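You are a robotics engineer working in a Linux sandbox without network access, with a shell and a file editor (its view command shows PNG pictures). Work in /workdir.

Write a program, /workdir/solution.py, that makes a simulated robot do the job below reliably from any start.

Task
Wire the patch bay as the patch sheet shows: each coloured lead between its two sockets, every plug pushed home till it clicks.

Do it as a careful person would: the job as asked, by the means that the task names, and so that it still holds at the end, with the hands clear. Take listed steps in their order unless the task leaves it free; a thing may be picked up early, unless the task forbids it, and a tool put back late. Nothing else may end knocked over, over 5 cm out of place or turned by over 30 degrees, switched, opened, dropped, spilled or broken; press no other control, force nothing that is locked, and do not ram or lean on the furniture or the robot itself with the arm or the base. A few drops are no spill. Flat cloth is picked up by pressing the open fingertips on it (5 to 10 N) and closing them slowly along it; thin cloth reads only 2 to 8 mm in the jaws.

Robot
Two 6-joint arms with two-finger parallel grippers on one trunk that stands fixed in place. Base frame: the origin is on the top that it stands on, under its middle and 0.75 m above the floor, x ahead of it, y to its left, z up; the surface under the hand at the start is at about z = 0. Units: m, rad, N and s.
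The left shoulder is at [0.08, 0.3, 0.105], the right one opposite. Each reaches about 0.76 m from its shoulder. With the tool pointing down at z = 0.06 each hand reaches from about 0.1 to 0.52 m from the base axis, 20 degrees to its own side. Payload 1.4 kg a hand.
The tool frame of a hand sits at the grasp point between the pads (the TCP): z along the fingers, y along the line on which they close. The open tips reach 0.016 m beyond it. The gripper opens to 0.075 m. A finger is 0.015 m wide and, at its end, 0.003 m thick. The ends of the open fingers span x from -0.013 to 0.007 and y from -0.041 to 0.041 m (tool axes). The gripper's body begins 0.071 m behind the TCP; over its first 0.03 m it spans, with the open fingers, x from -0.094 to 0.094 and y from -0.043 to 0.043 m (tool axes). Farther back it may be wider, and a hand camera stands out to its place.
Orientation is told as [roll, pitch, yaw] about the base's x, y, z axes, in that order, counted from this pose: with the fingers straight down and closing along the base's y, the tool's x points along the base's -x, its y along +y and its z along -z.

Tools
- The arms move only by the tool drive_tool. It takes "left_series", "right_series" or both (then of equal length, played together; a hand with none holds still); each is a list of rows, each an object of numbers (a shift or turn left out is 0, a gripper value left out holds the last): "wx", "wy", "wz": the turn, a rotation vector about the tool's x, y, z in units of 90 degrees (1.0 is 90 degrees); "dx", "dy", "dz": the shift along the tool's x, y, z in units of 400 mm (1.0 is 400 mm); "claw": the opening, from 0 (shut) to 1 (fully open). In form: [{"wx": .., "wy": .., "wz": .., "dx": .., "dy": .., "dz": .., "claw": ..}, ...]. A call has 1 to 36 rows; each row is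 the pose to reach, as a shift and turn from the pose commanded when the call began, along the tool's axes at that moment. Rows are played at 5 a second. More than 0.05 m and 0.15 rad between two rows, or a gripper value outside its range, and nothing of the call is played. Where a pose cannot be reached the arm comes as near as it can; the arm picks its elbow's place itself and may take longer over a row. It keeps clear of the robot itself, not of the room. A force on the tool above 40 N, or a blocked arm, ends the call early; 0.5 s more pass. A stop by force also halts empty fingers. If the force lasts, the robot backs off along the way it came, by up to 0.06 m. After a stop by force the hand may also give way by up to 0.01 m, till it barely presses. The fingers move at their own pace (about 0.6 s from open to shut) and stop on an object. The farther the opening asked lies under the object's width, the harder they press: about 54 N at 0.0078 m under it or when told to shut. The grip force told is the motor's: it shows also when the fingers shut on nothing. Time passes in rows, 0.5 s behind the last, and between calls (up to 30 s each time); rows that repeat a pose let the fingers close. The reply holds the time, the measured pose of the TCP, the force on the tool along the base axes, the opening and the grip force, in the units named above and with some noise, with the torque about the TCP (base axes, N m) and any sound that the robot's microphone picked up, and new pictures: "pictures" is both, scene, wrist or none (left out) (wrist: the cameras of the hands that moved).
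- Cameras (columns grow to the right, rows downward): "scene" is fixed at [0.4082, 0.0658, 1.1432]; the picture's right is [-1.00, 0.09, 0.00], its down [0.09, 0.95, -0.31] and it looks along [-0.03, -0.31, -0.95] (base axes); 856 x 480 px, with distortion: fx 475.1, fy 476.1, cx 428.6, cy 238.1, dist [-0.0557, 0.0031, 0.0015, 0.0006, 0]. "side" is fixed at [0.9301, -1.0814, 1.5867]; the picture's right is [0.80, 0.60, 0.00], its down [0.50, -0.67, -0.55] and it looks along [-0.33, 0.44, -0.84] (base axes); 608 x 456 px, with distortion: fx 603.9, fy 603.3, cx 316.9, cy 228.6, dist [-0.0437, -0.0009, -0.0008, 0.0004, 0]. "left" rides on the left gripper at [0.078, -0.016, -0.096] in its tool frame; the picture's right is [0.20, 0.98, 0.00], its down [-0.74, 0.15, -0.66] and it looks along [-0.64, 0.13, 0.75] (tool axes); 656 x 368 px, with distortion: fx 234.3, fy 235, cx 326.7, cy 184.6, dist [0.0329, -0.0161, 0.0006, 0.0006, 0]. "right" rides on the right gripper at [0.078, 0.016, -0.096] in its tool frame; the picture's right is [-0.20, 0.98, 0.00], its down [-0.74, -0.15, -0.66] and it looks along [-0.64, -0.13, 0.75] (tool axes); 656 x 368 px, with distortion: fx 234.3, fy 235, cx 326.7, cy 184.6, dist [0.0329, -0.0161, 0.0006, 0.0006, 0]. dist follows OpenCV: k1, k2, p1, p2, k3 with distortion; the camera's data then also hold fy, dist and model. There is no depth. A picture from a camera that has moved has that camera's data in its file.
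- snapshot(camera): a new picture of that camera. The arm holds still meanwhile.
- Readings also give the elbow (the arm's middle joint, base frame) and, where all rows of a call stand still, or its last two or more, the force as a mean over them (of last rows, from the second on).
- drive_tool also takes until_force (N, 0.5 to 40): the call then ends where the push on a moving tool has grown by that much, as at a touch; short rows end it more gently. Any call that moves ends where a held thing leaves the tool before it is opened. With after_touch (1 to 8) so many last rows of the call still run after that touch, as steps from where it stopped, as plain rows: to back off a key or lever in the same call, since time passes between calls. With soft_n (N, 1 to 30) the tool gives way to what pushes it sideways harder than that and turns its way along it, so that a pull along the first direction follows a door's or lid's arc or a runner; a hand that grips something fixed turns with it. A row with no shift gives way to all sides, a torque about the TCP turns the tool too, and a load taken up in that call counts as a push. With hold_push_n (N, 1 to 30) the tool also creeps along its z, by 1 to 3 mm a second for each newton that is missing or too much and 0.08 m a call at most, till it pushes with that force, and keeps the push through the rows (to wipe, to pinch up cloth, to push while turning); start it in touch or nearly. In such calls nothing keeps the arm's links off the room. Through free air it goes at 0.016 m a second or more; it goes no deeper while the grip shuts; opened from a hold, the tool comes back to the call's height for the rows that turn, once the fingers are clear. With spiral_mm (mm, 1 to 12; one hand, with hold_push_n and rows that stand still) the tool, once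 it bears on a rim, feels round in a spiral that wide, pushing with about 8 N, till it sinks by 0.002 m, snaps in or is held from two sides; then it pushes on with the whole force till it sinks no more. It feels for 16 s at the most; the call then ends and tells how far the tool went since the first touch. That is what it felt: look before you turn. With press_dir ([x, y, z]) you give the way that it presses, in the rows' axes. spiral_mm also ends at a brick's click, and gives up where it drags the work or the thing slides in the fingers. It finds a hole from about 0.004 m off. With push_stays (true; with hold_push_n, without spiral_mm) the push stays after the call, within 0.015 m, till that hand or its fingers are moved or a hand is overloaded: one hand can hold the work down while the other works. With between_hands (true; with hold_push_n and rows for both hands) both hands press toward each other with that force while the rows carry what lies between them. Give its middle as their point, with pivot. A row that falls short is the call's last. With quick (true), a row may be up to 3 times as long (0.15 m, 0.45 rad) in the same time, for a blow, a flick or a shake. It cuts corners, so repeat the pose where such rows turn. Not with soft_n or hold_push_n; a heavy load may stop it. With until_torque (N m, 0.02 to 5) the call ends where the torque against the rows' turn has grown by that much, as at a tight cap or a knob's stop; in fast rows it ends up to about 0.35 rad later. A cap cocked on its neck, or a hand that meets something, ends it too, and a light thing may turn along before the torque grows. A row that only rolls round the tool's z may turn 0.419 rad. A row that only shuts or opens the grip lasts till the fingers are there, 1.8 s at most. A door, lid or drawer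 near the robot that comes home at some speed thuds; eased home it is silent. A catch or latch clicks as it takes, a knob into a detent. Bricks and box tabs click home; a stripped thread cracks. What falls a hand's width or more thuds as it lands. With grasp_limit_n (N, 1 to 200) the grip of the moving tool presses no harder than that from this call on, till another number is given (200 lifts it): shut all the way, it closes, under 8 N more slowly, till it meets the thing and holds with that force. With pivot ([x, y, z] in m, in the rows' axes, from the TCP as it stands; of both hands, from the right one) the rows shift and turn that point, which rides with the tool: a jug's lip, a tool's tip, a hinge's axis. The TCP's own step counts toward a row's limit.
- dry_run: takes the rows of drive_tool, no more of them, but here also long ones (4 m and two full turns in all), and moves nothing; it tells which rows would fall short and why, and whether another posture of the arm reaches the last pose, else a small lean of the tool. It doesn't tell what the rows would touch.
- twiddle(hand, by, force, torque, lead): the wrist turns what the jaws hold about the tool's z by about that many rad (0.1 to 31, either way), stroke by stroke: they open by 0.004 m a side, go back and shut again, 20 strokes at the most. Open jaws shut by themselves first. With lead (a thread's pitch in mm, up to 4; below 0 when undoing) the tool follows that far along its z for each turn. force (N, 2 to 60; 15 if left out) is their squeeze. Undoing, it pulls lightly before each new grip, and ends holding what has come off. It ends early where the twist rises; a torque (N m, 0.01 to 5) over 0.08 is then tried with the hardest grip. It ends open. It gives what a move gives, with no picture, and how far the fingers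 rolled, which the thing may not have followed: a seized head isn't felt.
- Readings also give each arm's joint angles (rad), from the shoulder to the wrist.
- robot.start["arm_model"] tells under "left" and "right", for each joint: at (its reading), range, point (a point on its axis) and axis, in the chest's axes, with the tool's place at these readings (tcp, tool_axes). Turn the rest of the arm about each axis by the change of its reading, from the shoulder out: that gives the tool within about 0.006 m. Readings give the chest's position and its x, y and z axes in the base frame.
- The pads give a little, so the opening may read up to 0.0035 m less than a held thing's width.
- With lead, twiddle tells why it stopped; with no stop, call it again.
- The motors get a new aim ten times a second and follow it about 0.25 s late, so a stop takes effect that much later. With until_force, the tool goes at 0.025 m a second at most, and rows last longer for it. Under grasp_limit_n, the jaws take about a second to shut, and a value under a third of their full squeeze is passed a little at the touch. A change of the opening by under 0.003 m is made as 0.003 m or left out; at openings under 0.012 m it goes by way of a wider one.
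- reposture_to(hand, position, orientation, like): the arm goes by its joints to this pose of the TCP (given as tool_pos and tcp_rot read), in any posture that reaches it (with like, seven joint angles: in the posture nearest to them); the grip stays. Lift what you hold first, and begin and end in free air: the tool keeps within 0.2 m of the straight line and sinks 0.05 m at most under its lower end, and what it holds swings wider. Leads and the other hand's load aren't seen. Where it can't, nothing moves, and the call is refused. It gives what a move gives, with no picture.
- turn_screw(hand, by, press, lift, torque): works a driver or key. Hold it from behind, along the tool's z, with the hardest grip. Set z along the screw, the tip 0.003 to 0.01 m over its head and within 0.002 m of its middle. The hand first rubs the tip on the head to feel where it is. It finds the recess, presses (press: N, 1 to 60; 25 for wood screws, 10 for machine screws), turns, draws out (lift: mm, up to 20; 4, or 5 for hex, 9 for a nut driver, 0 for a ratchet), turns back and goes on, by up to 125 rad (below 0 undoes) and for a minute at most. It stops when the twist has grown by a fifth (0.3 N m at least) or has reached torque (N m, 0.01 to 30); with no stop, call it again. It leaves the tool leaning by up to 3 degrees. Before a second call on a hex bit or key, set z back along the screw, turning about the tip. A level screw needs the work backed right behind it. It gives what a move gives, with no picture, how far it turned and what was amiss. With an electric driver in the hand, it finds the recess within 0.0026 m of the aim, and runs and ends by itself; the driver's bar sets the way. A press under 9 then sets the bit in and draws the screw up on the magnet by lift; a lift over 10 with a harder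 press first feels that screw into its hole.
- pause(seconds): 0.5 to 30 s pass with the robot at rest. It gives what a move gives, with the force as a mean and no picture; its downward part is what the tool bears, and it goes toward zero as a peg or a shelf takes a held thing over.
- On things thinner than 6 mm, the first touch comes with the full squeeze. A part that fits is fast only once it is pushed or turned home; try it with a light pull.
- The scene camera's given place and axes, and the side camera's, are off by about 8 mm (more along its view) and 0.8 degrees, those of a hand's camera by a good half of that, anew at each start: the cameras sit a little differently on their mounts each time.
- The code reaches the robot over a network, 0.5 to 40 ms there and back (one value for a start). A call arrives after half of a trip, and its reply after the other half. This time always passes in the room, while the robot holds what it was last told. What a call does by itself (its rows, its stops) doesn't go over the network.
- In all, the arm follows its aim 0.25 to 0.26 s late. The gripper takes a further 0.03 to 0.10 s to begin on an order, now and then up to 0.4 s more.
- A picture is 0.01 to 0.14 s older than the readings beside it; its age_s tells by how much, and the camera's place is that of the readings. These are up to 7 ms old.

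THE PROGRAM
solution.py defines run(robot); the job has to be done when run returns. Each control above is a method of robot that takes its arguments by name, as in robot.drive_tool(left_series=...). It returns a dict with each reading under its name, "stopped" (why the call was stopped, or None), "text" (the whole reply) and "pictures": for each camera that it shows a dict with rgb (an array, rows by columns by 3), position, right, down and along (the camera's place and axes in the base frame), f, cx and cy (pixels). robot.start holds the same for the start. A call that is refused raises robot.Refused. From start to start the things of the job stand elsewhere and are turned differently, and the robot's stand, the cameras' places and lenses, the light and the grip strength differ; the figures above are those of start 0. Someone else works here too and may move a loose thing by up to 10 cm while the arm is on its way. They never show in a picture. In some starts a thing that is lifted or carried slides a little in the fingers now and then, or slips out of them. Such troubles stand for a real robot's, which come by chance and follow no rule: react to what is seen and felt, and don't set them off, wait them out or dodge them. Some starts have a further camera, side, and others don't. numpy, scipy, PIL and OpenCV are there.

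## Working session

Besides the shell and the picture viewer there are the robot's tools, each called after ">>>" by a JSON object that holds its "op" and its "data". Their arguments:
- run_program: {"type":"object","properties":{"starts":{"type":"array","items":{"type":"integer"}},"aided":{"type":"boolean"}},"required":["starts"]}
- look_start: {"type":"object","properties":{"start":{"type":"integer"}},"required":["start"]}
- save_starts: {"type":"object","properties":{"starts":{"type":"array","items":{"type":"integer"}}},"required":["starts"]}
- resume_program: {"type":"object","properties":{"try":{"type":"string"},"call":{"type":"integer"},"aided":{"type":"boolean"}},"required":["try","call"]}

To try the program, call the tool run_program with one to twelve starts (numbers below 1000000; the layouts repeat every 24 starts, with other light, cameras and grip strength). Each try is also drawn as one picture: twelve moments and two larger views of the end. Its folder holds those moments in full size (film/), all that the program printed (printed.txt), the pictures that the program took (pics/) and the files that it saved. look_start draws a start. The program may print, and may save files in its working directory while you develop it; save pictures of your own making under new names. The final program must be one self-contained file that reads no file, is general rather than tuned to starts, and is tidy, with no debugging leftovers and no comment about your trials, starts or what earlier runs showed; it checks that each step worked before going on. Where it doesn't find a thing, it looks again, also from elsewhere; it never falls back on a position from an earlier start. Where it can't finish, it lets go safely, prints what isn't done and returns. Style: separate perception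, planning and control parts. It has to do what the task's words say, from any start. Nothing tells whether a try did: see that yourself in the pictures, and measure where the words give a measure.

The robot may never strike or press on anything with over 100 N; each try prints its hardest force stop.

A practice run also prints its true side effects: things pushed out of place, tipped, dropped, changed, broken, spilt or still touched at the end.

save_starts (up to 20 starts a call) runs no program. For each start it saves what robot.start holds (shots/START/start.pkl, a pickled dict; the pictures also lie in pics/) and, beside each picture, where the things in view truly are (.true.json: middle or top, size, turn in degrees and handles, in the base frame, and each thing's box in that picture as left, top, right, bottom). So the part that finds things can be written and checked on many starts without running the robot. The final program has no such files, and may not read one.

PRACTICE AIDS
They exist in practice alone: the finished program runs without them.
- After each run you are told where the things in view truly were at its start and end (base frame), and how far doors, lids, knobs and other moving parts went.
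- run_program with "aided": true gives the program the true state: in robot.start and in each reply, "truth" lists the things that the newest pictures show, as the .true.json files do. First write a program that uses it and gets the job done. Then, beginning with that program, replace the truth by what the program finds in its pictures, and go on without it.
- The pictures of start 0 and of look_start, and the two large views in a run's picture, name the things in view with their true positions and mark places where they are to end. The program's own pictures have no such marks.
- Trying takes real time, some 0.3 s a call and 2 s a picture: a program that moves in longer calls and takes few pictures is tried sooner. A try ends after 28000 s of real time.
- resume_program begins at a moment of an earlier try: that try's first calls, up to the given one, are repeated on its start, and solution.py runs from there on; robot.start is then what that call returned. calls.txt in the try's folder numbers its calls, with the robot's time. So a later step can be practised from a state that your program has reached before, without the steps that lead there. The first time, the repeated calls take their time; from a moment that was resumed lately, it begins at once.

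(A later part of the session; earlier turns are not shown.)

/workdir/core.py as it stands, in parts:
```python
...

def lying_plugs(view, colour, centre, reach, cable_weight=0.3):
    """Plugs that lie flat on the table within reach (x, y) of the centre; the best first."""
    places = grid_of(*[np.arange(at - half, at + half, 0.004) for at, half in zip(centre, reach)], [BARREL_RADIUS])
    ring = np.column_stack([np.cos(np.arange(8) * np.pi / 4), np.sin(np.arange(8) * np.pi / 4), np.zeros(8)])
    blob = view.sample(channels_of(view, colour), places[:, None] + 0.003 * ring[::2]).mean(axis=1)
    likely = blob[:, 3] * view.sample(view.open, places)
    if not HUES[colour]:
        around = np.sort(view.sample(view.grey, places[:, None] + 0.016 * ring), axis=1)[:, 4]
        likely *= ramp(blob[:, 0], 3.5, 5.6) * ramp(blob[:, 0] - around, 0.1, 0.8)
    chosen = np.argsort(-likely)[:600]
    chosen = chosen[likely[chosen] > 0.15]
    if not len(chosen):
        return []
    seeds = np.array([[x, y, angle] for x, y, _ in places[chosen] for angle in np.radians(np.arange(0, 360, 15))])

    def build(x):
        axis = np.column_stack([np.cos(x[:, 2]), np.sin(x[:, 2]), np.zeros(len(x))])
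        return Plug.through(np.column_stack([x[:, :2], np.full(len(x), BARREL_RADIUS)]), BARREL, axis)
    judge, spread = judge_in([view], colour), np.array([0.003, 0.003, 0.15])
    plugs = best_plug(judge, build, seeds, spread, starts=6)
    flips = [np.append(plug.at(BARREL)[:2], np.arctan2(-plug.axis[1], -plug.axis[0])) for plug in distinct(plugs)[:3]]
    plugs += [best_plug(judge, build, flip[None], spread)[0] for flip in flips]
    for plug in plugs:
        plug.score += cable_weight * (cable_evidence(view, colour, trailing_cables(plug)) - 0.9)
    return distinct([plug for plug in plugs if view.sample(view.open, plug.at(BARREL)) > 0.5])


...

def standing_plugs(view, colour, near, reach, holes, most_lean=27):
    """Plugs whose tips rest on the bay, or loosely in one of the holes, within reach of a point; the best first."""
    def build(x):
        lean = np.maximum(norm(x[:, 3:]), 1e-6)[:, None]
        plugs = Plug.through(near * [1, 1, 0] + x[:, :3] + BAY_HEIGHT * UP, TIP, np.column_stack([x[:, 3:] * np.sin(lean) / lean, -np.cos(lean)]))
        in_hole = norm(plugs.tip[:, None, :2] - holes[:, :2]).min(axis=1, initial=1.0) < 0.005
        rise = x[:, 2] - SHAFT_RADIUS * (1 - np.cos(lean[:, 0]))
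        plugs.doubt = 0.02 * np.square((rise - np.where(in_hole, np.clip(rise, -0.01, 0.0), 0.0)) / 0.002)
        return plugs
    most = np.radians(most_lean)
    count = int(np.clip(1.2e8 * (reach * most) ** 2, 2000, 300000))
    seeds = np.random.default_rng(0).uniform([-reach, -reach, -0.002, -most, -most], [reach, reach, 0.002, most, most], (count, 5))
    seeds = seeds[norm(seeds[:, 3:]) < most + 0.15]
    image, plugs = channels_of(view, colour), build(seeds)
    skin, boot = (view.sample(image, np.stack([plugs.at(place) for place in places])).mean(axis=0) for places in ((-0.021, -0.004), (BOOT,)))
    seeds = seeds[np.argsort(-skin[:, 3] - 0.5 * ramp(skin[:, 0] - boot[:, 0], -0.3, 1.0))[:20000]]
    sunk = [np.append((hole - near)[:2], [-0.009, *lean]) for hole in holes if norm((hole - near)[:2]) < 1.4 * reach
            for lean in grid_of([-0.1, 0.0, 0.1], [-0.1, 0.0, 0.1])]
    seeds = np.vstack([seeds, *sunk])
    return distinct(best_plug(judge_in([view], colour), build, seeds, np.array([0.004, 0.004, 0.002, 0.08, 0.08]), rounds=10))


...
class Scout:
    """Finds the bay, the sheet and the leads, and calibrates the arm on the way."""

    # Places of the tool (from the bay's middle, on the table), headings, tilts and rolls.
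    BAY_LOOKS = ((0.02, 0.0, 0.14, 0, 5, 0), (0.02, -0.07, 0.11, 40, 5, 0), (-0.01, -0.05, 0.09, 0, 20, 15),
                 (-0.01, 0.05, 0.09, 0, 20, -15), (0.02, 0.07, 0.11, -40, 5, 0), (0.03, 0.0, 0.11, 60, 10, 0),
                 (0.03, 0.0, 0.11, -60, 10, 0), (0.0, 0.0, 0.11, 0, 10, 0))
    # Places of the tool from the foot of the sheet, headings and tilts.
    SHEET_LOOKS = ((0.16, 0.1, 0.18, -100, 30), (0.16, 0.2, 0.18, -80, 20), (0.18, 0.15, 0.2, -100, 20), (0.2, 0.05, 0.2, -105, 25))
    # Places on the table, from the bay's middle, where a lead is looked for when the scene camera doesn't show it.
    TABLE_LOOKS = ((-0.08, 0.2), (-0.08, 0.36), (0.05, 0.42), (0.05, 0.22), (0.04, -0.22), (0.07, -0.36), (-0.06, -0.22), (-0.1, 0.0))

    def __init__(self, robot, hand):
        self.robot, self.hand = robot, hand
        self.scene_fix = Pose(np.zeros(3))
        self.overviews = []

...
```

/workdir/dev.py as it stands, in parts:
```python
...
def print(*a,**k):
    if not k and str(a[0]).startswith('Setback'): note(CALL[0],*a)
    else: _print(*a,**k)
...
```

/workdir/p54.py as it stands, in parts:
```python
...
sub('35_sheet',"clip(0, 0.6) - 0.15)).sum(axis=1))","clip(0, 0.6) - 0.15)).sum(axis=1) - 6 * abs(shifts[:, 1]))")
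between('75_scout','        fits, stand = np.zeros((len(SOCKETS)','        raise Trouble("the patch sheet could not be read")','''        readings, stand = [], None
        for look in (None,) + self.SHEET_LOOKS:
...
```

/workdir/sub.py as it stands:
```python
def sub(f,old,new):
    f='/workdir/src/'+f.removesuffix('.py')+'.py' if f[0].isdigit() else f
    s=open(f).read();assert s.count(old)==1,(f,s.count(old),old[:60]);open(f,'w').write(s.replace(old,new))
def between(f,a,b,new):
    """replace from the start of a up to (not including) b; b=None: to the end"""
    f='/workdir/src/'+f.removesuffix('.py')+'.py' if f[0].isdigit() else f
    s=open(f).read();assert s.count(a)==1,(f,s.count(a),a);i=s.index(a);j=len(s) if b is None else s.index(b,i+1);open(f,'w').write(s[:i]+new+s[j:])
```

```bash
cd /workdir && python3 - <<'E'
from sub import *
sub('75_scout',"(0.18, 0.15, 0.2, -100, 20), (0.2, 0.05, 0.2, -105, 25))","(0.18, 0.07, 0.17, -100, 35), (0.18, 0.15, 0.16, -95, 25))")
E
sed -n 232,382p runs/052_start3005/trace.txt | sed 's/standing_plugs/sp/; s/lying_plugs/lp/; s/  */ /g' | cut -c1-190
```

```text
CHECKPOINT 2 call 123
124 snapshot {'camera': 'scene'}
 lp orange [377 142 7]/90 0.72 err [9.8 -1.3 0.2] tip [10.4 0.0 0.2] 2deg; [359 97 7]/90 0.72 err [8.7 -0.7 0.2] tip [8.8 -0.4 0.2] 0deg; T:[350 98 7]/90 [367 143 7]/90
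 lp orange [377 142 7]/90 0.73 err [10.4 -1.2 0.2] tip [10.2 -1.6 0.2] 1deg; [359 97 7]/90 0.70 err [8.9 -0.6 0.2] tip [8.9 -0.6 0.2] 0deg; T:[350 98 7]/90 [367 143 7]/90
 lp orange [359 97 7]/90 0.73 err [8.6 -0.6 0.2] tip [8.7 -0.3 0.2] 0deg; [377 142 7]/90 0.72 err [10.4 -1.2 0.2] tip [10.2 -1.5 0.2] 1deg; T:[350 98 7]/90 [367 143 7]/90
125 take.find_lead t=216 p=[378 126 111] 45/22/-0 e=[-1 2 6] w=75.1 
126 take.find_lead t=217 p=[375 123 106] 45/20/-0 e=[-4 -1 0] w=75.1 
 lp orange [372 144 7]/90 1.00 err [4.9 1.4 0.2] tip [5.1 1.9 0.2] 1deg; [353 100 7]/90 0.99 err [3.5 1.6 0.2] tip [4.1 3.2 0.2] 3deg; T:[350 98 7]/90 [367 143 7]/90
 < find_lead ((P([371.9 144.4 7.2] [-0.93 0.37 0. ] 1.00), P([353.5 99.6 7.2] [-0.92 0.4 0. ] 0.99)), )
 grasp G([367 94 7] -0.015 0.0 -24/0)
127 take.pinch t=220 p=[373 104 70] -24/18/3 e=[6 10 4] w=28.7 
128 take.pinch t=221 p=[374 102 31] -24/1/2 e=[6 8 3] w=28.7 
 lp orange [354 100 7]/90 0.91 err [3.8 1.7 0.2] tip [4.0 2.3 0.2] 1deg; T:[350 98 7]/90 [367 143 7]/90
 grasp G([368 94 7] -0.015 0.0 -22/0)
129 take.pinch t=223 p=[363 90 1] -22/-0/-1 e=[-2 -1 -1] w=28.7 
130 take.pinch t=224 p=[369 97 5] -22/0/0 e=[-0 2 3] w=28.7 
131 take.pinch t=225 p=[369 97 4] -22/0/0 e=[-0 2 2] w=12.8 
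 < pinch P([11.1 -0.0 8.8] [ 1. -0. -0.] 0.00)
132 stand_up.drag t=229 p=[293 34 5] -20/-0/-1 e=[1 1 -1] w=12.8 
 < drag True
133 stand_up.swivel t=230 p=[292 34 5] -20/0/-0 e=[-0 1 -1] w=17.7 
134 stand_up.swivel t=232 p=[292 34 11] -20/-34/0 e=[-1 0 1] w=17.7 
 lp orange [280 38 7]/90 0.82 err [3.3 -0.9 0.2] tip [3.5 -0.2 0.2] 1deg; T:[277 39 7]/90 [361 143 7]/90
135 stand_up.swivel t=233 p=[295 33 6] -20/-34/0 e=[-0 0 1] w=17.7 
136 stand_up.swivel t=234 p=[295 33 6] -20/-34/0 e=[-0 0 1] w=12.5 
 < swivel P([8.6 -0.0 20.5] [ 0.83 -0. 0.56] 0.00)
137 take.stand_up t=238 p=[284 51 83] -20/56/0 e=[-1 0 0] w=12.5 
 held th=56 [10.1 0.5 20.7] 0.92 tip [282.6 52.1 28.5] lean 0.6 err [2.0 1.1 -0.0] tip [2.9 0.6 -0.1] 1deg n 0 fix [0.0 0.0 0.0] T:[281 51 67]/2 [342 102 36]/21
 < stand_up P([10.1 0.5 20.7] [ 0.83 -0.01 0.55] 0.92)
138 take.hoist t=242 p=[283 50 387] 35/56/-0 e=[-1 -1 -2] w=12.5 
 hanging 1 T:[274 55 371]/2 [256 97 277]/13 [85 54 77]
 < hoist 1
 < take (P([10.1 0.5 20.7] [ 0.83 -0.01 0.55] 0.92), 1)
139 set_in.land t=248 p=[272 -291 272] 5/55/0 e=[-2 1 -2] w=12.5 
140 set_in.land t=252 p=[272 -293 134] -43/56/-0 e=[-2 -1 -1] w=12.5 
 sp orange [297 -250 83]/12 1.09 err [1.2 -0.3 1.8] tip [-13.0 0.5 0.0] 21deg; T:[270 -292 118]/2 [296 -250 81]/21
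 < find_standing P([297.2 -250.3 82.8] [-0.08 -0.19 -0.98] 1.09)
141 set_in.land t=256 p=[284 -299 272] 1/56/0 e=[-1 1 -3] w=12.5 
142 set_in.land t=260 p=[285 -300 133] -44/56/0 e=[-0 0 -1] w=12.5 
 sp orange [284 -278 77]/34 1.04 err [0.2 1.8 1.5] tip [-25.7 3.7 -1.9] 40deg; T:[283 -300 118]/2 [284 -280 75]/42
 < find_standing P([284.2 -278.2 76.5] [-0.27 -0.49 -0.83] 1.04)
143 set_in.land t=263 p=[316 -275 273] -39/56/-0 e=[-1 -1 -2] w=12.5 
144 set_in.land t=266 p=[317 -274 136] -44/56/-1 e=[0 0 1] w=12.5 
 sp orange [337 -221 75]/38 0.43 err [-24.8 16.5 37.3] tip [-16.2 2.6 44.7] 27deg; [314 -216 81]/22 0.37 err [-47.8 22.5 43.4] tip [-59.3 15.7 45.5] 20deg; T:[315 -273 120]/2 [362 -238 38]/1
 sp orange [348 -229 68]/57 0.65 err [-13.5 9.0 29.6] tip [2.0 -10.4 46.4] 46deg; [384 -240 67]/57 0.56 err [21.7 -2.0 29.3] tip [-4.8 0.6 45.9] 48deg; T:[315 -273 120]/2 [362 -238 38]/11
 < find_standing None
145 set_in.land t=269 p=[272 -310 112] -44/56/0 e=[2 1 0] w=12.5 
 held th=57 [9.9 0.2 21.1] 1.02 tip [269.6 -309.5 57.3] lean 1.2 err [0.3 -0.8 -0.2] tip [0.6 -1.4 -0.2] 1deg n 3 fix [-1.6 0.4 0.1] T:[270 -309 96]/2 [350 -248 38]/12
 sp orange [290 -331 83]/19 0.68 err [19.7 -21.9 -13.2] tip [13.2 -12.4 -11.1] 18deg; [280 -319 86]/7 0.61 err [9.6 -10.1 -9.6] tip [13.3 -8.7 -9.3] 6deg; T:[270 -309 96]/2 [350 -248 38]/12
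 sp orange [286 -330 83]/20 0.70 err [15.7 -21.1 -13.3] tip [6.4 -13.7 -11.0] 18deg; [304 -347 84]/16 0.69 err [34.3 -37.7 -12.3] tip [29.3 -29.8 -10.8] 14deg; T:[270 -309 96]/2 [350 -248 38
 < find_standing None
146 set_in.land t=272 p=[317 -259 272] -39/57/-0 e=[-1 -0 -3] w=12.5 
147 set_in.land t=275 p=[303 -261 135] -43/57/-0 e=[0 -0 0] w=12.5 
 sp orange [342 -227 82]/19 1.32 err [0.3 0.4 -0.0] tip [-16.1 1.3 -0.1] 25deg; T:[301 -260 119]/1 [342 -227 82]/19
 < find_standing P([342.3 -226.6 82.0] [-0.22 -0.23 -0.95] 1.32)
148 set_in.land t=279 p=[278 -293 271] 5/57/0 e=[-1 -1 -4] w=12.5 
149 set_in.land t=283 p=[278 -292 133] -43/57/-0 e=[-1 0 -2] w=12.5 
 sp orange [301 -251 81]/15 1.07 err [1.2 -0.8 2.1] tip [-13.1 3.8 -1.4] 23deg; T:[276 -292 117]/1 [300 -250 79]/29
 < find_standing P([301.2 -250.8 81.1] [-0.06 -0.25 -0.97] 1.07)
150 set_in.land t=287 p=[285 -297 272] 6/57/-0 e=[-0 0 -3] w=12.5 
151 set_in.land t=291 p=[285 -297 133] -44/57/-0 e=[-0 -0 -2] w=12.5 
 sp orange [307 -255 81]/16 1.09 err [0.9 -0.1 2.4] tip [-13.8 1.7 -1.2] 23deg; T:[283 -297 117]/1 [306 -255 79]/30
 < find_standing P([306.9 -255.1 81.4] [-0. -0.28 -0.96] 1.09)
152 set_in.land t=295 p=[287 -299 272] 1/57/0 e=[0 -0 -3] w=12.5 
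153 set_in.land t=299 p=[287 -298 134] -43/57/-1 e=[1 1 -1] w=12.5 
 sp orange [311 -258 81]/16 1.07 err [1.1 -0.2 0.9] tip [-17.0 1.8 -2.1] 28deg; T:[285 -297 118]/1 [310 -258 80]/28
 < find_standing P([311.1 -258.2 80.9] [-0.11 -0.25 -0.96] 1.07)
154 set_in.land t=301 p=[270 -310 112] -44/57/0 e=[1 1 1] w=12.5 
 held th=57 [10.4 0.1 21.1] 0.98 tip [267.9 -309.9 57.2] lean 0.9 err [0.4 -0.5 -0.3] tip [0.4 -1.3 -0.3] 1deg n 3 fix [-1.7 0.3 0.2] T:[268 -309 96]/1 [286 -267 74]/27
 sp orange [284 -264 79]/29 0.89 err [-1.9 2.8 5.1] tip [-1.8 1.5 5.7] 2deg; [294 -271 76]/30 0.77 err [8.3 -4.3 1.9] tip [6.8 -7.3 2.8] 5deg; T:[268 -309 96]/1 [286 -267 74]/27
 sp orange [287 -268 74]/27 1.18 err [1.3 -0.6 -0.5] tip [-5.5 -16.0 -0.4] 25deg; [284 -264 79]/29 0.89 err [-1.8 2.7 5.1] tip [-1.8 1.4 5.7] 2deg; T:[268 -309 96]/1 [286 -267 74]/27
 < find_standing P([287.3 -267.6 73.5] [-0.46 -0.04 -0.89] 1.18)
155 set_in.land t=304 p=[324 -296 274] -48/57/-1 e=[-0 2 -2] w=12.5 
156 set_in.land t=307 p=[324 -298 137] -43/57/-1 e=[1 -0 2] w=12.5 
 sp orange [373 -251 73]/44 0.49 err [9.5 6.5 35.0] tip [-11.3 4.4 44.7] 35deg; [332 -241 80]/23 0.39 err [-31.6 16.8 42.1] tip [-24.8 15.1 44.1] 11deg; T:[323 -297 122]/1 [364 -258 38]/13
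 sp orange [401 -265 59]/73 0.61 err [37.4 -7.0 20.6] tip [7.5 -3.4 46.9] 63deg; [383 -256 67]/57 0.57 err [19.2 1.9 29.4] tip [-6.6 3.0 45.8] 47deg; T:[323 -297 122]/1 [364 -258 38]/13
 < find_standing None
157 set_in.land t=310 p=[271 -311 113] -44/57/0 e=[2 -1 1] w=12.5 
 held th=57 [10.5 -0.1 20.8] 1.00 tip [269.6 -310.9 57.5] lean 1.3 err [-0.9 -0.6 0.0] tip [0.1 -0.4 0.0] 2deg n 3 fix [-1.8 -0.6 0.3] T:[270 -311 96]/1 [347 -270 38]/8
 sp orange [287 -329 84]/13 0.68 err [17.2 -17.7 -12.1] tip [16.1 -9.7 -11.2] 12deg; [282 -312 80]/25 0.54 err [11.6 -1.2 -16.0] tip [20.5 12.0 -12.5] 25deg; T:[270 -311 96]/1 [347 -270 38]/
 sp orange [289 -331 83]/17 0.70 err [19.5 -19.9 -13.0] tip [16.2 -10.0 -11.4] 16deg; [326 -260 57]/76 0.68 err [-21.3 9.9 19.0] tip [1.4 -12.7 48.0] 68deg; T:[270 -311 96]/1 [347 -270 38]/8
 < find_standing None
 < land (P([10.5 -0.1 20.8] [0.84 0.03 0.54] 1.00), None)
158 bring.set_in t=314 p=[271 -309 388] -4/56/-0 e=[1 2 -3] w=12.5 
159 set_in.land t=317 p=[272 -293 274] 6/56/0 e=[-2 -0 -2] w=12.5 
160 set_in.land t=321 p=[272 -294 135] -43/57/-1 e=[-1 -1 -0] w=12.5 
 sp orange [296 -252 82]/15 1.07 err [0.6 0.2 2.7] tip [-13.2 3.5 -0.8] 22deg; T:[269 -292 118]/2 [295 -252 79]/29
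 < find_standing P([295.6 -251.8 81.7] [-0.02 -0.26 -0.96] 1.07)
161 set_in.land t=325 p=[282 -298 274] 6/56/0 e=[-2 -1 -2] w=12.5 
162 set_in.land t=329 p=[281 -296 134] -44/57/-0 e=[-2 1 -2] w=12.5 
 sp orange [303 -256 78]/29 1.07 err [-0.5 -0.9 -0.5] tip [-5.1 -18.1 -1.1] 27deg; T:[279 -296 117]/2 [303 -255 79]/31
 < find_standing P([302.5 -255.9 78.5] [-0.48 -0.08 -0.87] 1.07)
163 set_in.land t=332 p=[306 -306 273] -44/57/-0 e=[-0 -0 -2] w=12.5 
164 set_in.land t=335 p=[306 -305 137] -43/57/-1 e=[-1 0 1] w=12.5 
 sp orange [324 -262 71]/46 0.56 err [-26.4 14.8 33.3] tip [-8.0 9.3 43.8] 33deg; [352 -270 78]/31 0.47 err [1.8 7.3 39.6] tip [-12.1 -2.6 43.7] 26deg; T:[304 -304 121]/2 [350 -277 38]/15
 sp orange [334 -262 68]/56 0.67 err [-15.5 15.0 29.8] tip [2.5 1.8 45.5] 42deg; T:[304 -304 121]/2 [350 -277 38]/15
 < find_standing None
165 set_in.land t=338 p=[271 -311 113] -44/57/0 e=[2 1 0] w=12.5 
 held th=57 [11.2 0.6 20.2] 1.01 tip [268.2 -310.7 57.2] lean 1.3 err [-0.0 -0.3 -0.3] tip [-0.3 -1.2 -0.3] 1deg n 3 fix [-1.7 -0.8 0.4] T:[269 -310 96]/1 [347 -277 38]/12
 sp orange [283 -325 85]/9 0.69 err [14.2 -15.0 -11.1] tip [15.6 -9.3 -10.6] 9deg; [257 -292 82]/13 0.43 err [-11.7 17.9 -13.7] tip [-3.6 20.2 -12.7] 13deg; T:[269 -310 96]/1 [347 -277 38]/1
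 sp orange [307 -352 83]/15 0.75 err [37.5 -42.2 -13.5] tip [29.6 -37.0 -12.1] 14deg; [288 -329 83]/16 0.71 err [19.3 -19.4 -12.8] tip [16.3 -10.0 -11.3] 15deg; T:[269 -310 96]/1 [347 -277 3
 < find_standing None
166 set_in.land t=342 p=[315 -282 275] -43/57/-1 e=[-1 -0 -1] w=12.5 
167 set_in.land t=344 p=[301 -283 136] -44/57/-0 e=[-0 0 1] w=12.5 
 sp orange [342 -250 82]/20 1.32 err [-0.6 -0.1 -0.1] tip [-17.0 1.3 -0.2] 25deg; T:[299 -281 120]/1 [343 -250 82]/20
 < find_standing P([342.4 -250.1 81.9] [-0.23 -0.24 -0.94] 1.32)
168 set_in.land t=348 p=[277 -290 274] 6/57/0 e=[-1 -0 -2] w=12.5 
169 set_in.land t=352 p=[278 -292 134] -43/57/-1 e=[0 -1 -1] w=12.5 
 sp orange [289 -259 72]/29 0.98 err [8.1 -4.3 -1.9] tip [7.9 -36.2 -7.8] 50deg; [281 -253 78]/27 0.87 err [0.3 2.1 4.3] tip [-15.9 6.3 -2.3] 27deg; T:[275 -291 117]/2 [281 -255 74]/44
 sp orange [282 -255 73]/44 0.99 err [0.7 -0.3 -0.6] tip [-9.9 -25.6 -0.7] 42deg; [280 -253 78]/25 0.87 err [-0.7 2.0 3.6] tip [-19.7 7.9 -3.6] 32deg; T:[275 -291 117]/2 [281 -255 74]/44
 < find_standing P([281.7 -255.3 73.4] [-0.68 -0.09 -0.72] 0.99)
170 set_in.land t=355 p=[270 -312 115] -43/57/-1 e=[-1 -0 2] w=12.5 
 held th=58 [11.3 0.5 20.2] 1.00 tip [266.3 -311.3 59.2] lean 1.8 err [0.2 0.5 -0.3] tip [-0.2 -0.7 -0.3] 2deg n 3 fix [-1.7 0.3 0.2] T:[267 -311 98]/1 [219 -279 30]/41
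 sp orange [277 -319 80]/20 0.58 err [10.2 -7.6 -17.6] tip [5.4 3.9 -15.3] 19deg; [271 -312 83]/9 0.56 err [3.9 -1.0 -14.9] tip [9.0 1.6 -14.5] 9deg; T:[267 -311 98]/1 [219 -279 30]/41
 sp orange [374 -336 55]/78 0.74 err [106.5 -25.1 -43.2] tip [70.0 -18.4 -12.5] 78deg; [386 -336 61]/69 0.73 err [119.0 -24.8 -36.6] tip [83.7 -25.1 -12.2] 68deg; T:[267 -311 98]/1 [219 -279
 < find_standing None
171 set_in.land t=359 p=[253 -301 273] 1/57/0 e=[-0 0 -2] w=12.5 
172 set_in.land t=363 p=[252 -302 133] -43/57/-1 e=[-1 0 -3] w=12.5 
 sp orange [275 -282 77]/33 1.22 err [-1.1 0.4 -0.6] tip [5.2 -28.4 -1.1] 45deg; T:[248 -301 116]/2 [276 -282 78]/34
 < find_standing P([274.9 -281.6 77.4] [-0.3 -0.44 -0.84] 1.22)
173 set_in.land t=367 p=[296 -273 273] 16/57/0 e=[-1 -1 -3] w=12.5 
174 set_in.land t=373 p=[295 -274 135] -44/57/-1 e=[-1 -1 -0] w=12.5 
 sp orange [362 -241 81]/20 0.48 err [13.9 -0.4 43.5] tip [6.0 -10.2 45.1] 19deg; [307 -220 77]/9 0.39 err [-40.8 20.8 39.4] tip [-41.1 22.5 39.1] 2deg; T:[292 -273 118]/1 [348 -241 38]/11
 sp orange [340 -233 63]/63 0.68 err [-8.4 8.2 25.4] tip [17.2 -2.5 45.8] 53deg; [360 -243 54]/80 0.67 err [12.0 -2.2 15.9] tip [30.8 -26.2 46.8] 69deg; T:[292 -273 118]/1 [348 -241 38]/11
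 < find_standing None
175 set_in.land t=375 p=[270 -312 115] -43/58/-0 e=[-1 -1 2] w=12.5 
 held th=59 [11.6 0.4 20.6] 1.02 tip [265.9 -310.8 59.3] lean 1.6 err [-0.1 0.2 -0.2] tip [-0.7 -0.3 -0.2] 1deg n 3 fix [-2.1 0.8 0.6] T:[267 -311 98]/1 [347 -250 38]/5
 sp orange [278 -320 80]/17 0.57 err [11.2 -9.4 -18.3] tip [7.4 0.3 -16.7] 16deg; [359 -254 73]/44 0.57 err [12.3 -4.5 35.2] tip [-9.6 4.5 45.7] 39deg; T:[267 -311 98]/1 [347 -250 38]/5
 sp orange [336 -250 65]/60 0.69 err [-11.2 0.3 27.1] tip [18.9 -5.9 46.3] 56deg; [287 -233 70]/49 0.67 err [-59.5 16.8 32.0] tip [-33.0 14.5 45.1] 45deg; T:[267 -311 98]/1 [347 -250 38]/5
 < find_standing None
176 set_in.land t=379 p=[324 -286 275] -44/59/-0 e=[0 -1 -1] w=12.5 
177 set_in.land t=382 p=[325 -286 136] -44/59/-1 e=[1 -1 0] w=12.5 
 sp orange [369 -248 74]/41 0.51 err [5.1 2.7 36.2] tip [-14.4 -1.6 44.6] 33deg; [356 -241 82]/19 0.46 err [-8.2 10.4 44.5] tip [-13.7 -2.8 45.5] 21deg; T:[323 -284 119]/1 [364 -251 38]/14
 sp orange [377 -247 70]/52 0.57 err [12.6 3.8 31.7] tip [-11.2 2.8 45.2] 42deg; [389 -259 65]/61 0.57 err [25.5 -8.0 27.0] tip [-1.3 -6.7 45.5] 50deg; T:[323 -284 119]/1 [364 -251 38]/14
 < find_standing None
178 set_in.land t=385 p=[270 -310 113] -44/59/-0 e=[-1 1 -0] w=12.5 
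 held th=59 [11.3 0.4 20.5] 1.02 tip [267.4 -310.1 57.4] lean 1.1 err [-0.1 -0.7 -0.1] tip [-0.2 -1.6 -0.1] 1deg n 3 fix [-1.4 0.1 0.4] T:[268 -309 96]/1 [349 -257 38]/12
 sp orange [284 -324 84]/20 0.70 err [15.8 -15.2 -12.1] tip [11.2 -3.4 -9.7] 19deg; [345 -253 81]/21 0.55 err [-4.1 4.2 43.2] tip [-11.8 3.2 44.9] 12deg; T:[268 -309 96]/1 [349 -257 38]/12
 sp orange [284 -324 84]/20 0.70 err [15.9 -15.3 -12.1] tip [11.2 -3.6 -9.8] 19deg; [303 -241 67]/57 0.46 err [-46.3 15.9 29.2] tip [-19.8 14.4 46.2] 48deg; T:[268 -309 96]/1 [349 -257 38]/1
 < find_standing None
 < land (P([11.3 0.4 20.5] [ 0.86 -0.01 0.51] 1.02), None)
179 bring.set_in t=389 p=[270 -312 389] -4/58/0 e=[-0 -1 -2] w=12.5 
 < set_in (P([11.3 0.4 20.5] [ 0.86 -0.01 0.51] 1.02), False)
180 bring.lay_down t=395 p=[278 77 224] -5/59/-0 e=[-1 -1 -2] w=12.5 
181 bring.lay_down t=400 p=[342 42 30] -10/-8/0 e=[1 0 0] w=12.5 
182 leave.let_go t=401 p=[342 42 31] -10/-8/0 e=[2 1 1] w=28.4 
183 leave.let_go t=402 p=[342 43 67] -10/-6/0 e=[2 2 -2] w=28.4 
## 183 Setback: the orange lead would not stand on the bay
184 let_go t=403 p=[342 44 70] -10/-6/0 e=[2 3 0] w=31.6 
185 let_go.let_go t=404 p=[342 43 69] -10/-6/0 e=[2 2 -0] w=28.4 
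## bor 404
```

```bash
cd /workdir && python3 pv.py 052_start3005:140,142,147,149,151,153,154,162; sed -n 160,330p src/30_plugs.py; cat src/65_wiring.py
```

```text
    for centre in chosen:
        shape = np.diag(np.square(spread))
        for blur in np.geomspace(0.0015, 0.0002, rounds):
            tries = np.vstack([centre, random.multivariate_normal(centre, shape, count)])
            elite = tries[np.argsort(-judge(build(tries), blur))[:count // 8]]
            shape = 0.25 * shape + 0.9 * np.cov(elite.T)
            centre = elite[:count // 20].mean(axis=0)
        plugs = build(centre[None])
        found.append(Plug(plugs.middle[0], plugs.axis[0], float(judge(plugs, 0.0)[0])))
    return sorted(found, key=lambda plug: -plug.score)


def judge_in(views, colour, shaft=1.0):
    return lambda plugs, blur: np.mean([plug_evidence(view, colour, plugs, blur, shaft) for view in views], axis=0) - plugs.doubt


def grid_of(*axes):
    return np.stack(np.meshgrid(*axes, indexing="ij"), -1).reshape(-1, len(axes))


def cable_evidence(view, colour, lines):
    """From 0 to 1: how well the view shows a cable along the best of the lines, which are rows of points."""
    across = unit(np.cross(np.gradient(lines, axis=-2), lines - view.pose.p))
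    middle, left, right = (view.sample(channels_of(view, colour), lines + shift * across) for shift in (0.0, -0.0055, 0.0055))
    if HUES[colour]:
        hue, _, least = HUES[colour]
        weights, tint = np.array([0, np.cos(np.radians(hue)), np.sin(np.radians(hue)), 0]) / least, 1.0
    else:
        weights, tint = np.array([1.4, 0, 0, 0]), middle[..., 3]
    ridge = tint * ramp(middle @ weights - np.maximum(left @ weights, right @ weights), 0.05, 0.5)
    return np.where(view.sample(view.open, lines) > 0.5, ridge, 0.4).mean(axis=-1).max()


def trailing_cables(plug):
    """Lines along which the cable may leave a lying plug."""
    aside, skew, bend = grid_of([-0.002, 0.0, 0.002], np.arange(-0.24, 0.25, 0.06), np.arange(-12, 12.1, 1.5)).T[..., None]
    run = np.arange(0.005, 0.06, 0.005)
    off = aside + skew * run + bend * run ** 2
    return plug.at(BOOT_END - run[:, None]) + off[..., None] * np.cross(plug.axis, UP) - 0.003 * UP


def hanging_side(views, colour, held, expected):
    """To which side of the upright plug in the jaws its cable hangs down: 1 left, -1 right. In doubt, as expected."""
    drop = np.arange(0.0, 0.055, 0.005)[:, None]
    aside, slant = grid_of(np.arange(0.018, 0.1, 0.0015), np.arange(-0.4, 0.41, 0.05)).T[..., None, None]
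    margin = 0.14 * expected
    for view, side in product(views, (1, -1)):
        lines = held.moved(view.tool).at(COLLAR) - drop * UP + side * (aside + slant * drop) * view.tool.R[:, 1]
        margin += side * cable_evidence(view, colour, lines)
    return 1 if margin >= 0 else -1


def lying_plugs(view, colour, centre, reach, cable_weight=0.3):
    """Plugs that lie flat on the table within reach (x, y) of the centre; the best first."""
    places = grid_of(*[np.arange(at - half, at + half, 0.004) for at, half in zip(centre, reach)], [BARREL_RADIUS])
    ring = np.column_stack([np.cos(np.arange(8) * np.pi / 4), np.sin(np.arange(8) * np.pi / 4), np.zeros(8)])
    blob = view.sample(channels_of(view, colour), places[:, None] + 0.003 * ring[::2]).mean(axis=1)
    likely = blob[:, 3] * view.sample(view.open, places)
    if not HUES[colour]:
        around = np.sort(view.sample(view.grey, places[:, None] + 0.016 * ring), axis=1)[:, 4]
        likely *= ramp(blob[:, 0], 3.5, 5.6) * ramp(blob[:, 0] - around, 0.1, 0.8)
    chosen = np.argsort(-likely)[:600]
    chosen = chosen[likely[chosen] > 0.15]
    if not len(chosen):
        return []
    seeds = np.array([[x, y, angle] for x, y, _ in places[chosen] for angle in np.radians(np.arange(0, 360, 15))])

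    def build(x):
        axis = np.column_stack([np.cos(x[:, 2]), np.sin(x[:, 2]), np.zeros(len(x))])
        return Plug.through(np.column_stack([x[:, :2], np.full(len(x), BARREL_RADIUS)]), BARREL, axis)
    judge, spread = judge_in([view], colour), np.array([0.003, 0.003, 0.15])
    plugs = best_plug(judge, build, seeds, spread, starts=6)
    flips = [np.append(plug.at(BARREL)[:2], np.arctan2(-plug.axis[1], -plug.axis[0])) for plug in distinct(plugs)[:3]]
    plugs += [best_plug(judge, build, flip[None], spread)[0] for flip in flips]
    for plug in plugs:
        plug.score += cable_weight * (cable_evidence(view, colour, trailing_cables(plug)) - 0.9)
    return distinct([plug for plug in plugs if view.sample(view.open, plug.at(BARREL)) > 0.5])


def distinct(plugs, apart=0.012):
    """The best of the plugs in each place, the best of all first."""
    kept = []
    for plug in sorted(plugs, key=lambda plug: -plug.score):
        if all(norm(plug.at(BARREL) - other.at(BARREL)) > apart for other in kept):
            kept.append(plug)
    return kept


def held_plug(views, colour, guess, spread):
    """The plug in the jaws, in the tool's frame, from views in which it sat the same way."""
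    def build(x):
        pitch = np.arctan2(guess.axis[0], guess.axis[2]) + x[:, 3]
        axis = np.column_stack([np.sin(pitch), x[:, 4], np.cos(pitch)])
        facing = np.column_stack([np.cos(pitch), np.zeros(len(x)), -np.sin(pitch)])
        plugs = Plug(guess.middle * [1, 0, 1] + x[:, :1] * axis + x[:, 1:2] * facing + x[:, 2:3] * [0, 1, 0], axis)
        plugs.doubt = 0.008 * np.sum(np.square(x / doubt), axis=1)
        return plugs

    def judge(plugs, blur):
        return np.mean([plug_evidence(view, colour, plugs.moved(view.tool), blur) for view in views], axis=0) - plugs.doubt
    colour = colour if HUES[colour] else "grey"
    doubt = np.array([3 * spread, spread, 0.002, 15 * spread, 0.03])
    seeds = np.random.default_rng(0).normal(size=(1200, 5)) * doubt
    return best_plug(judge, build, seeds, np.array([0.002, 0.002, 0.001, 0.04, 0.02]), rounds=10, starts=2)[0]


def standing_plugs(view, colour, near, reach, holes, most_lean=27):
    """Plugs whose tips rest on the bay, or loosely in one of the holes, within reach of a point; the best first."""
    def build(x):
        lean = np.maximum(norm(x[:, 3:]), 1e-6)[:, None]
        plugs = Plug.through(near * [1, 1, 0] + x[:, :3] + BAY_HEIGHT * UP, TIP, np.column_stack([x[:, 3:] * np.sin(lean) / lean, -np.cos(lean)]))
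        in_hole = norm(plugs.tip[:, None, :2] - holes[:, :2]).min(axis=1, initial=1.0) < 0.005
        rise = x[:, 2] - SHAFT_RADIUS * (1 - np.cos(lean[:, 0]))
        plugs.doubt = 0.02 * np.square((rise - np.where(in_hole, np.clip(rise, -0.01, 0.0), 0.0)) / 0.002)
        return plugs
    most = np.radians(most_lean)
    count = int(np.clip(1.2e8 * (reach * most) ** 2, 2000, 300000))
    seeds = np.random.default_rng(0).uniform([-reach, -reach, -0.002, -most, -most], [reach, reach, 0.002, most, most], (count, 5))
    seeds = seeds[norm(seeds[:, 3:]) < most + 0.15]
    image, plugs = channels_of(view, colour), build(seeds)
    skin, boot = (view.sample(image, np.stack([plugs.at(place) for place in places])).mean(axis=0) for places in ((-0.021, -0.004), (BOOT,)))
    seeds = seeds[np.argsort(-skin[:, 3] - 0.5 * ramp(skin[:, 0] - boot[:, 0], -0.3, 1.0))[:20000]]
    sunk = [np.append((hole - near)[:2], [-0.009, *lean]) for hole in holes if norm((hole - near)[:2]) < 1.4 * reach
            for lean in grid_of([-0.1, 0.0, 0.1], [-0.1, 0.0, 0.1])]
    seeds = np.vstack([seeds, *sunk])
    return distinct(best_plug(judge_in([view], colour), build, seeds, np.array([0.004, 0.004, 0.002, 0.08, 0.08]), rounds=10))


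def seated_plug(views, colour, hole):
    """The plug that sits in a socket, loosely or all the way home."""
    def build(x):
        plugs = Plug.through(hole + x[:, :3] * [1, 1, 0], SHAFT + abs(x[:, 2:3]), np.column_stack([x[:, 3:], -np.ones(len(x))]))
        wobble = np.interp(abs(x[:, 2]), [0.012, 0.018], [0.03, 0.12])
        plugs.doubt = 0.02 * (np.square(norm(x[:, :2]) / 0.002) + np.square(norm(x[:, 3:]) / wobble) + np.maximum(abs(x[:, 2]) / 0.022, 1) ** 8 - 1)
        return plugs
    seeds = np.random.default_rng(0).uniform([-0.002, -0.002, 0, -0.12, -0.12], [0.002, 0.002, 0.022, 0.12, 0.12], (900, 5))
    return best_plug(judge_in(views, colour, 0.0), build, seeds, np.array([0.001, 0.001, 0.003, 0.04, 0.04]), starts=2)[0]


# =============================================================================
# Planning: the order of the work, and moves over the bay
# =============================================================================

ROW = 6
USUAL_HEADING = -44.0


def parking_of(wiring):
    """For each colour, in the order of the work, the near socket from which its lead crosses no other."""
    return {colour: number for number, colour in enumerate(sorted(wiring, key=lambda colour: max(wiring[colour])))}


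def due_for_pressing(wiring, filled, number):
    """Whether the plug in a socket is where it belongs, and its cable spans no plug that has yet to be moved.

    The hand bends a cable down when it presses from above, and that would bar the way to such a plug.
    """
    first, last = sorted(socket % ROW for socket in wiring[filled[number]])
    spanned = [other for other in filled if first < other % ROW < last and other not in wiring[filled[other]]]
    return number in wiring[filled[number]] and (number >= ROW or not spanned)


def next_step(wiring, filled, home, left_out):
    """What to do next, as (verb, colour, sockets), or None when all is done but the leads that are left out.

    A lead can't be lowered across another one. So all leads are first set in side by side, each with one
    plug in its far socket, and then the near plugs, which the hand gets at freely, change places.
    """
    seated = Counter(filled.values())
    for number, colour in filled.items():
        if seated[colour] == 1:
            return "retrieve", colour, (number,)
    for number, colour in filled.items():
        if number not in home and due_for_pressing(wiring, filled, number):
            return "press", colour, (number,)
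        if number >= ROW and number not in wiring[colour]:
            return "shift", colour, (number, max(wiring[colour]))
    for colour, park in parking_of(wiring).items():
        if not seated[colour] and colour not in left_out:
            return "bring", colour, (park, max(wiring[colour]))
    astray = [number for number in sorted(filled, reverse=True) if number not in wiring[filled[number]]]
    spare = [number for number in range(ROW) if number not in filled]
    for number in astray:
        if min(wiring[filled[number]]) in spare:
            return "shift", filled[number], (number, min(wiring[filled[number]]))
    return ("shift", filled[astray[0]], (astray[0], spare[0])) if astray else None


def best_heading(room, place, taken):
    """The heading near the usual one that holds an upright plug at a place clear of the room and the taken sockets."""
    headings = np.arange(-62.0, -9.0, 2.0)
    clear = room.clearance(tool_at(PAD, place * [1, 1, 0] + 0.1 * UP, headings, 53.0))
    others = room.holes[list(taken)] - place
    behind, aside = -ahead(headings) @ others.T, abs(ahead(headings + 90) @ others.T)
    half_width = np.interp(behind, [-0.012, 0.05, 0.06], [0.01, 0.027, 0.045])
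    apart = np.hypot(np.maximum(aside - half_width, 0), np.maximum(-behind - 0.012, 0)) - BARREL_RADIUS
    merit = np.minimum(clear, 0.015) + np.minimum(apart.min(axis=1, initial=1.0), 0.016) - 0.00015 * abs(headings - USUAL_HEADING)
    return headings[merit.argmax()]


def rests_in(plug, hole):
    return norm((plug.tip - hole)[:2]) < 0.006 and plug.tip[2] < hole[2] - 0.002


def will_stand(plug, hole, partner, misses):
    """Whether a plug that was to drop into the hole can be left so. After some misses it may stand upright, clear of its partner."""
    return rests_in(plug, hole) or plug.lean < 4 * (misses - 1) and norm((plug.at(GRIP_PLACE) - partner)[:2]) > 0.028


def landing_shift(plug, hole):
    """How far to move a lead whose plug has missed the hole. A tip that meets the socket's nut slides off it outward."""
    miss = (hole - plug.tip) * [1, 1, 0]
    return miss * np.interp(norm(miss), [0.011, 0.025], [0.62, 0.95])


def ahead_of(plug, hole, heading):
    """By how many degrees a standing plug lies ahead of abreast with the hole, and to which side of it."""
    apart = plug.at(GRIP_PLACE) - hole
    aside = apart @ ahead(heading + 90)
    return np.degrees(np.arctan2(apart @ ahead(heading), abs(aside))), np.sign(aside)


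def facing_heading(room, plug, hole, heading):
    """The heading near the given one from which the hand meets the loop between a standing plug and a hole squarely enough.

    Else the leading edge of a finger runs into the loop. None if the arm can't turn so far.
    """
    skew, side = ahead_of(plug, hole, heading)
    turns = np.arange(0.0, 61.0, 3.0)
    turns = turns[skew - turns < 33]
    poses = tool_at(PAD, plug.at(GRIP_PLACE) - 0.02 * ahead(heading - side * turns), heading - side * turns, 50.0)
    best = room.choose(poses, abs(skew - turns - 15) / 10, 0.004, 0.03)
    return None if best is None else heading - side * turns[best]


def likeliest_hole(misses):
    """Where to try a plug next, (ahead, left) of the hole as it is seen, when it has met the top at these places.

    The hand's camera judges poorly how far ahead the plug's tip is.
    """
    places = grid_of(np.arange(-12, 13), np.arange(-6, 7)) * 0.0005

    def caught(tries):
        return np.exp(-(norm(places - tries[:, None]) / 0.0016) ** 4)
    chance = np.exp(-0.5 * np.square(norm(places / [0.0028, 0.0011]))) * np.prod(1 - 0.9 * caught(np.reshape(misses, (-1, 2))), axis=0)
    return places[(caught(places) @ chance).argmax()]


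def square_way(start, goal, heading):
    """Poses from the start to the goal that go sideways while they are farthest back along the heading."""
    along = (goal.to_world(PAD) - start.to_world(PAD)) @ ahead(heading)
    corner = goal.shifted(-along * ahead(heading)) if along > 0 else start.shifted(along * ahead(heading))
    return [start, corner, goal] if abs(along) > 0.008 else [start, goal]


def leans_of(plug, heading):
    """By how many degrees a standing plug's boot leans ahead, and to the right."""
    return np.degrees([np.arctan2(-plug.axis @ ahead(heading), -plug.axis[2]), np.arcsin(plug.axis @ ahead(heading + 90))])


def grasp_pose(plug, heading):
    """The pose that takes a standing plug by its barrel from behind, with the hand as far from its cable as may be."""
    forward, sideways = leans_of(plug, heading)
    tilt = np.clip(52 - forward, min(38, 59 - forward), 56)
    roll = np.sign(sideways) * np.clip(abs(sideways) - 12, 0, 22)
    R = attitude(heading, tilt)
    R = turn(np.radians(roll) * (R @ [-np.cos(np.radians(tilt + forward)), 0, np.sin(np.radians(tilt + forward))])) @ R
    return Pose.placing(PAD - [0, 0, 0.005], plug.at(GRIP_PLACE), R)


def stance_near(room, point, place, heading, tilt):
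    """The reachable, clear pose that comes nearest to having that point of the tool at the place, so turned."""
    tries = grid_of(np.arange(0, 37, 4.0), np.arange(-12, 37, 4.0), np.arange(-24, 25, 3.0))
    poses = tool_at(point, place + tries[:, :1] / 1000 * ahead(heading), heading + tries[:, 1], tilt + tries[:, 2])
    return room.best_of(poses, abs(tries) @ [1.0, 0.8, 0.7] / 6, 0.002)


def way_round(room, start, goal, taken):
    """Places for a plug's tip from over one near socket toward another, round the taken ones between them."""
    holes = room.holes[[start, goal]]
    if not any(min(start, goal) < number < max(start, goal) for number in taken):
        return []
    out = -0.032 * room.bay.R[:, 0] + 0.05 * UP
    return [holes[0] + share * (holes[1] - holes[0]) + out for share in (0.15, 0.5, 0.85)] + [holes[1] + 0.03 * UP]


def lookouts(room):
    """Poses between the robot and the bay, clear of the loops, from which the hand's camera sees the plugs."""
    return [stance_near(room, PAD, room.bay.to_world([-0.09, aside, height]), heading, 35.0)
            for aside, height, heading in ((-0.08, 0.13, -15.0), (0.0, 0.14, -10.0), (0.09, 0.11, -10.0))]
```

View /workdir/v/a.png

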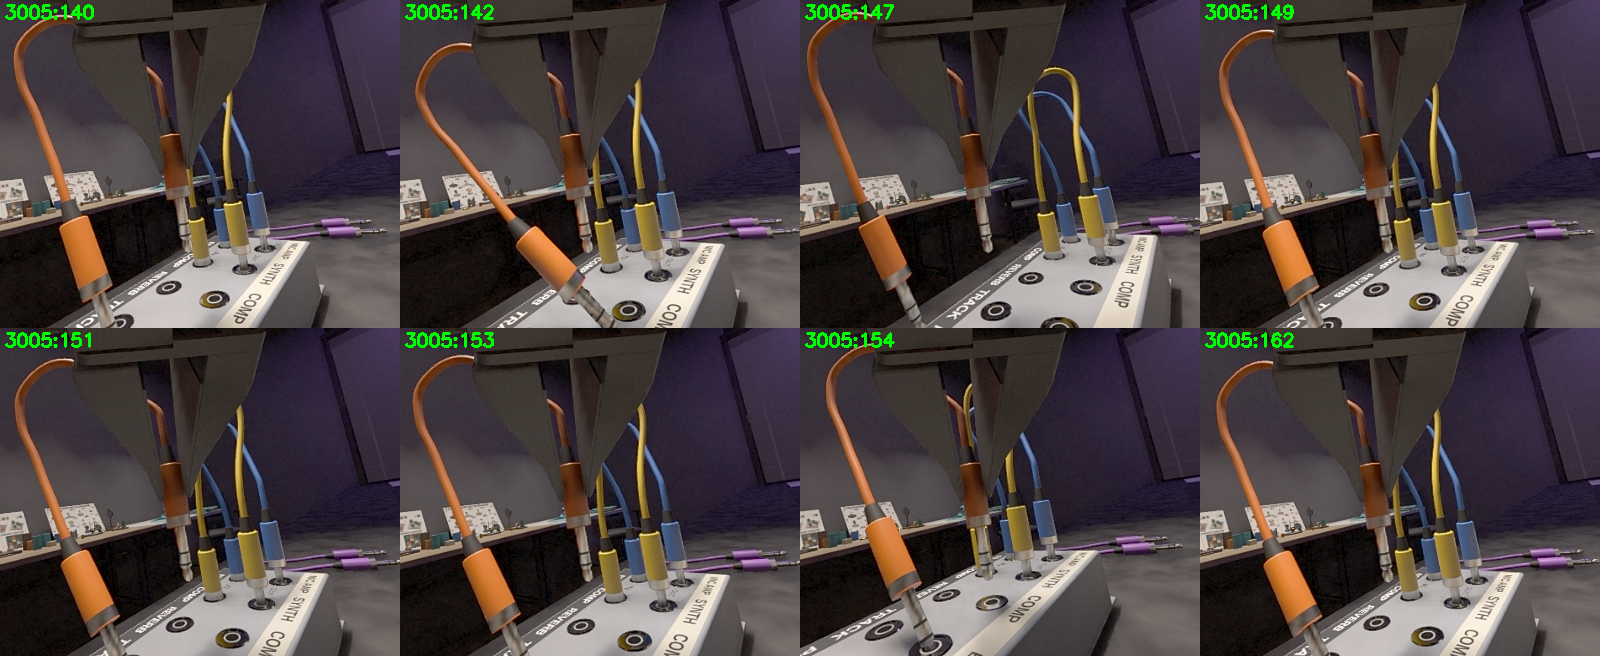

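```bash
cd /workdir && grep -n "def carry_pose" -A16 src/*.py | cut -d- -f3- ; cat t61.py; cat > t68.py <<'E'
import re,sys,glob
import numpy as np
for f in sorted(glob.glob(f'/workdir/runs/{sys.argv[1]}*/trace.txt')):
    out=[];cur=None
    for l in open(f):
        m=re.search(r'hanging (-?1) T:\[(\S+) (\S+) (\S+)\]/(\d+) \[(\S+) (\S+) (\S+)\]/(\d+) \[(\S+) (\S+) (\S+)\]',l)
        if m:
            a=[int(x) for x in m.groups()];x,y,z=a[9:12];t=np.radians(th)
            cur=[f'd{abs(a[3]-a[7])} a{-x*np.cos(t)+z*np.sin(t):.0f} s{y}:'];out.append(cur)
        m=re.search(r'held th=(\d+)',l)
        if m: th=int(m[1])
        m=re.search(r'land t=\d+ p=\[(\S+) (\S+) (\S+)\] (\S+?)/',l)
        if m and cur is not None and int(m[3])>240: cur.append(m[4])
    print(f.split('/')[3][9:],' | '.join(' '.join(c) for c in out)[:330])
E
python3 t68.py 052
```

```text
src/60_table.py:161:def carry_pose(room, point, place, heading, tilt):
    """The reachable pose that comes nearest to having that point of the tool at the place, so turned, with no roll."""
    tries = grid_of(np.arange(0.0, 0.13, 0.015), np.arange(-100.0, 101.0, 5.0), [0.0, 5.0, 10.0])
    poses = tool_at(point, place + tries[:, :1] * ahead(heading_of(place - room.shoulder)), heading + tries[:, 1], tilt + tries[:, 2])
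    return room.best_of(poses, abs(tries) @ [1000.0, 0.4, 2.0] / 30, 0.005)


def upright_tilt(held):
    """The tool's tilt at which the plug in its jaws points straight down."""
    return np.degrees(np.arctan2(held.axis[0], held.axis[2]))


# landings per lead: lean of the free plug (truth z in brackets) at each look
import sys,glob,re
for pre in sys.argv[1:]:
  for d in sorted(glob.glob(f'/workdir/runs/{pre}*')):
    out=[];cur='';tag=''
    for l in open(d+'/trace.txt'):
        m=re.match(r'\d+ (\S+) ',l)
        if m: tag=m[1]
        if 'standing_plugs' in l and tag.endswith('land'):
            T=re.findall(r'\[(-?\d+) (-?\d+) (-?\d+)\]/(\d+)',l.split('T:')[-1]) if 'T:' in l else [];last=min(T,key=lambda t:int(t[2])) if T else None;col=l.split()[1][:2]
        if '< find_standing' in l and tag.endswith('land'):
            m=re.search(r'P\(\[(\S+) (\S+) (\S+)\]',l)
            cur+=(f'{float(m[3]):.0f}' if m else '-')+(f'({last[2]}/{last[3]}) ' if last else ' ')
        if '< land' in l: out.append(col+': '+cur);cur=''
    print(d[-5:],'| '.join(out))
3001 
3003 
3005 
3006 
3007 
3009 
3010 
3011 
3012 
3019 
3022 
3023 
```

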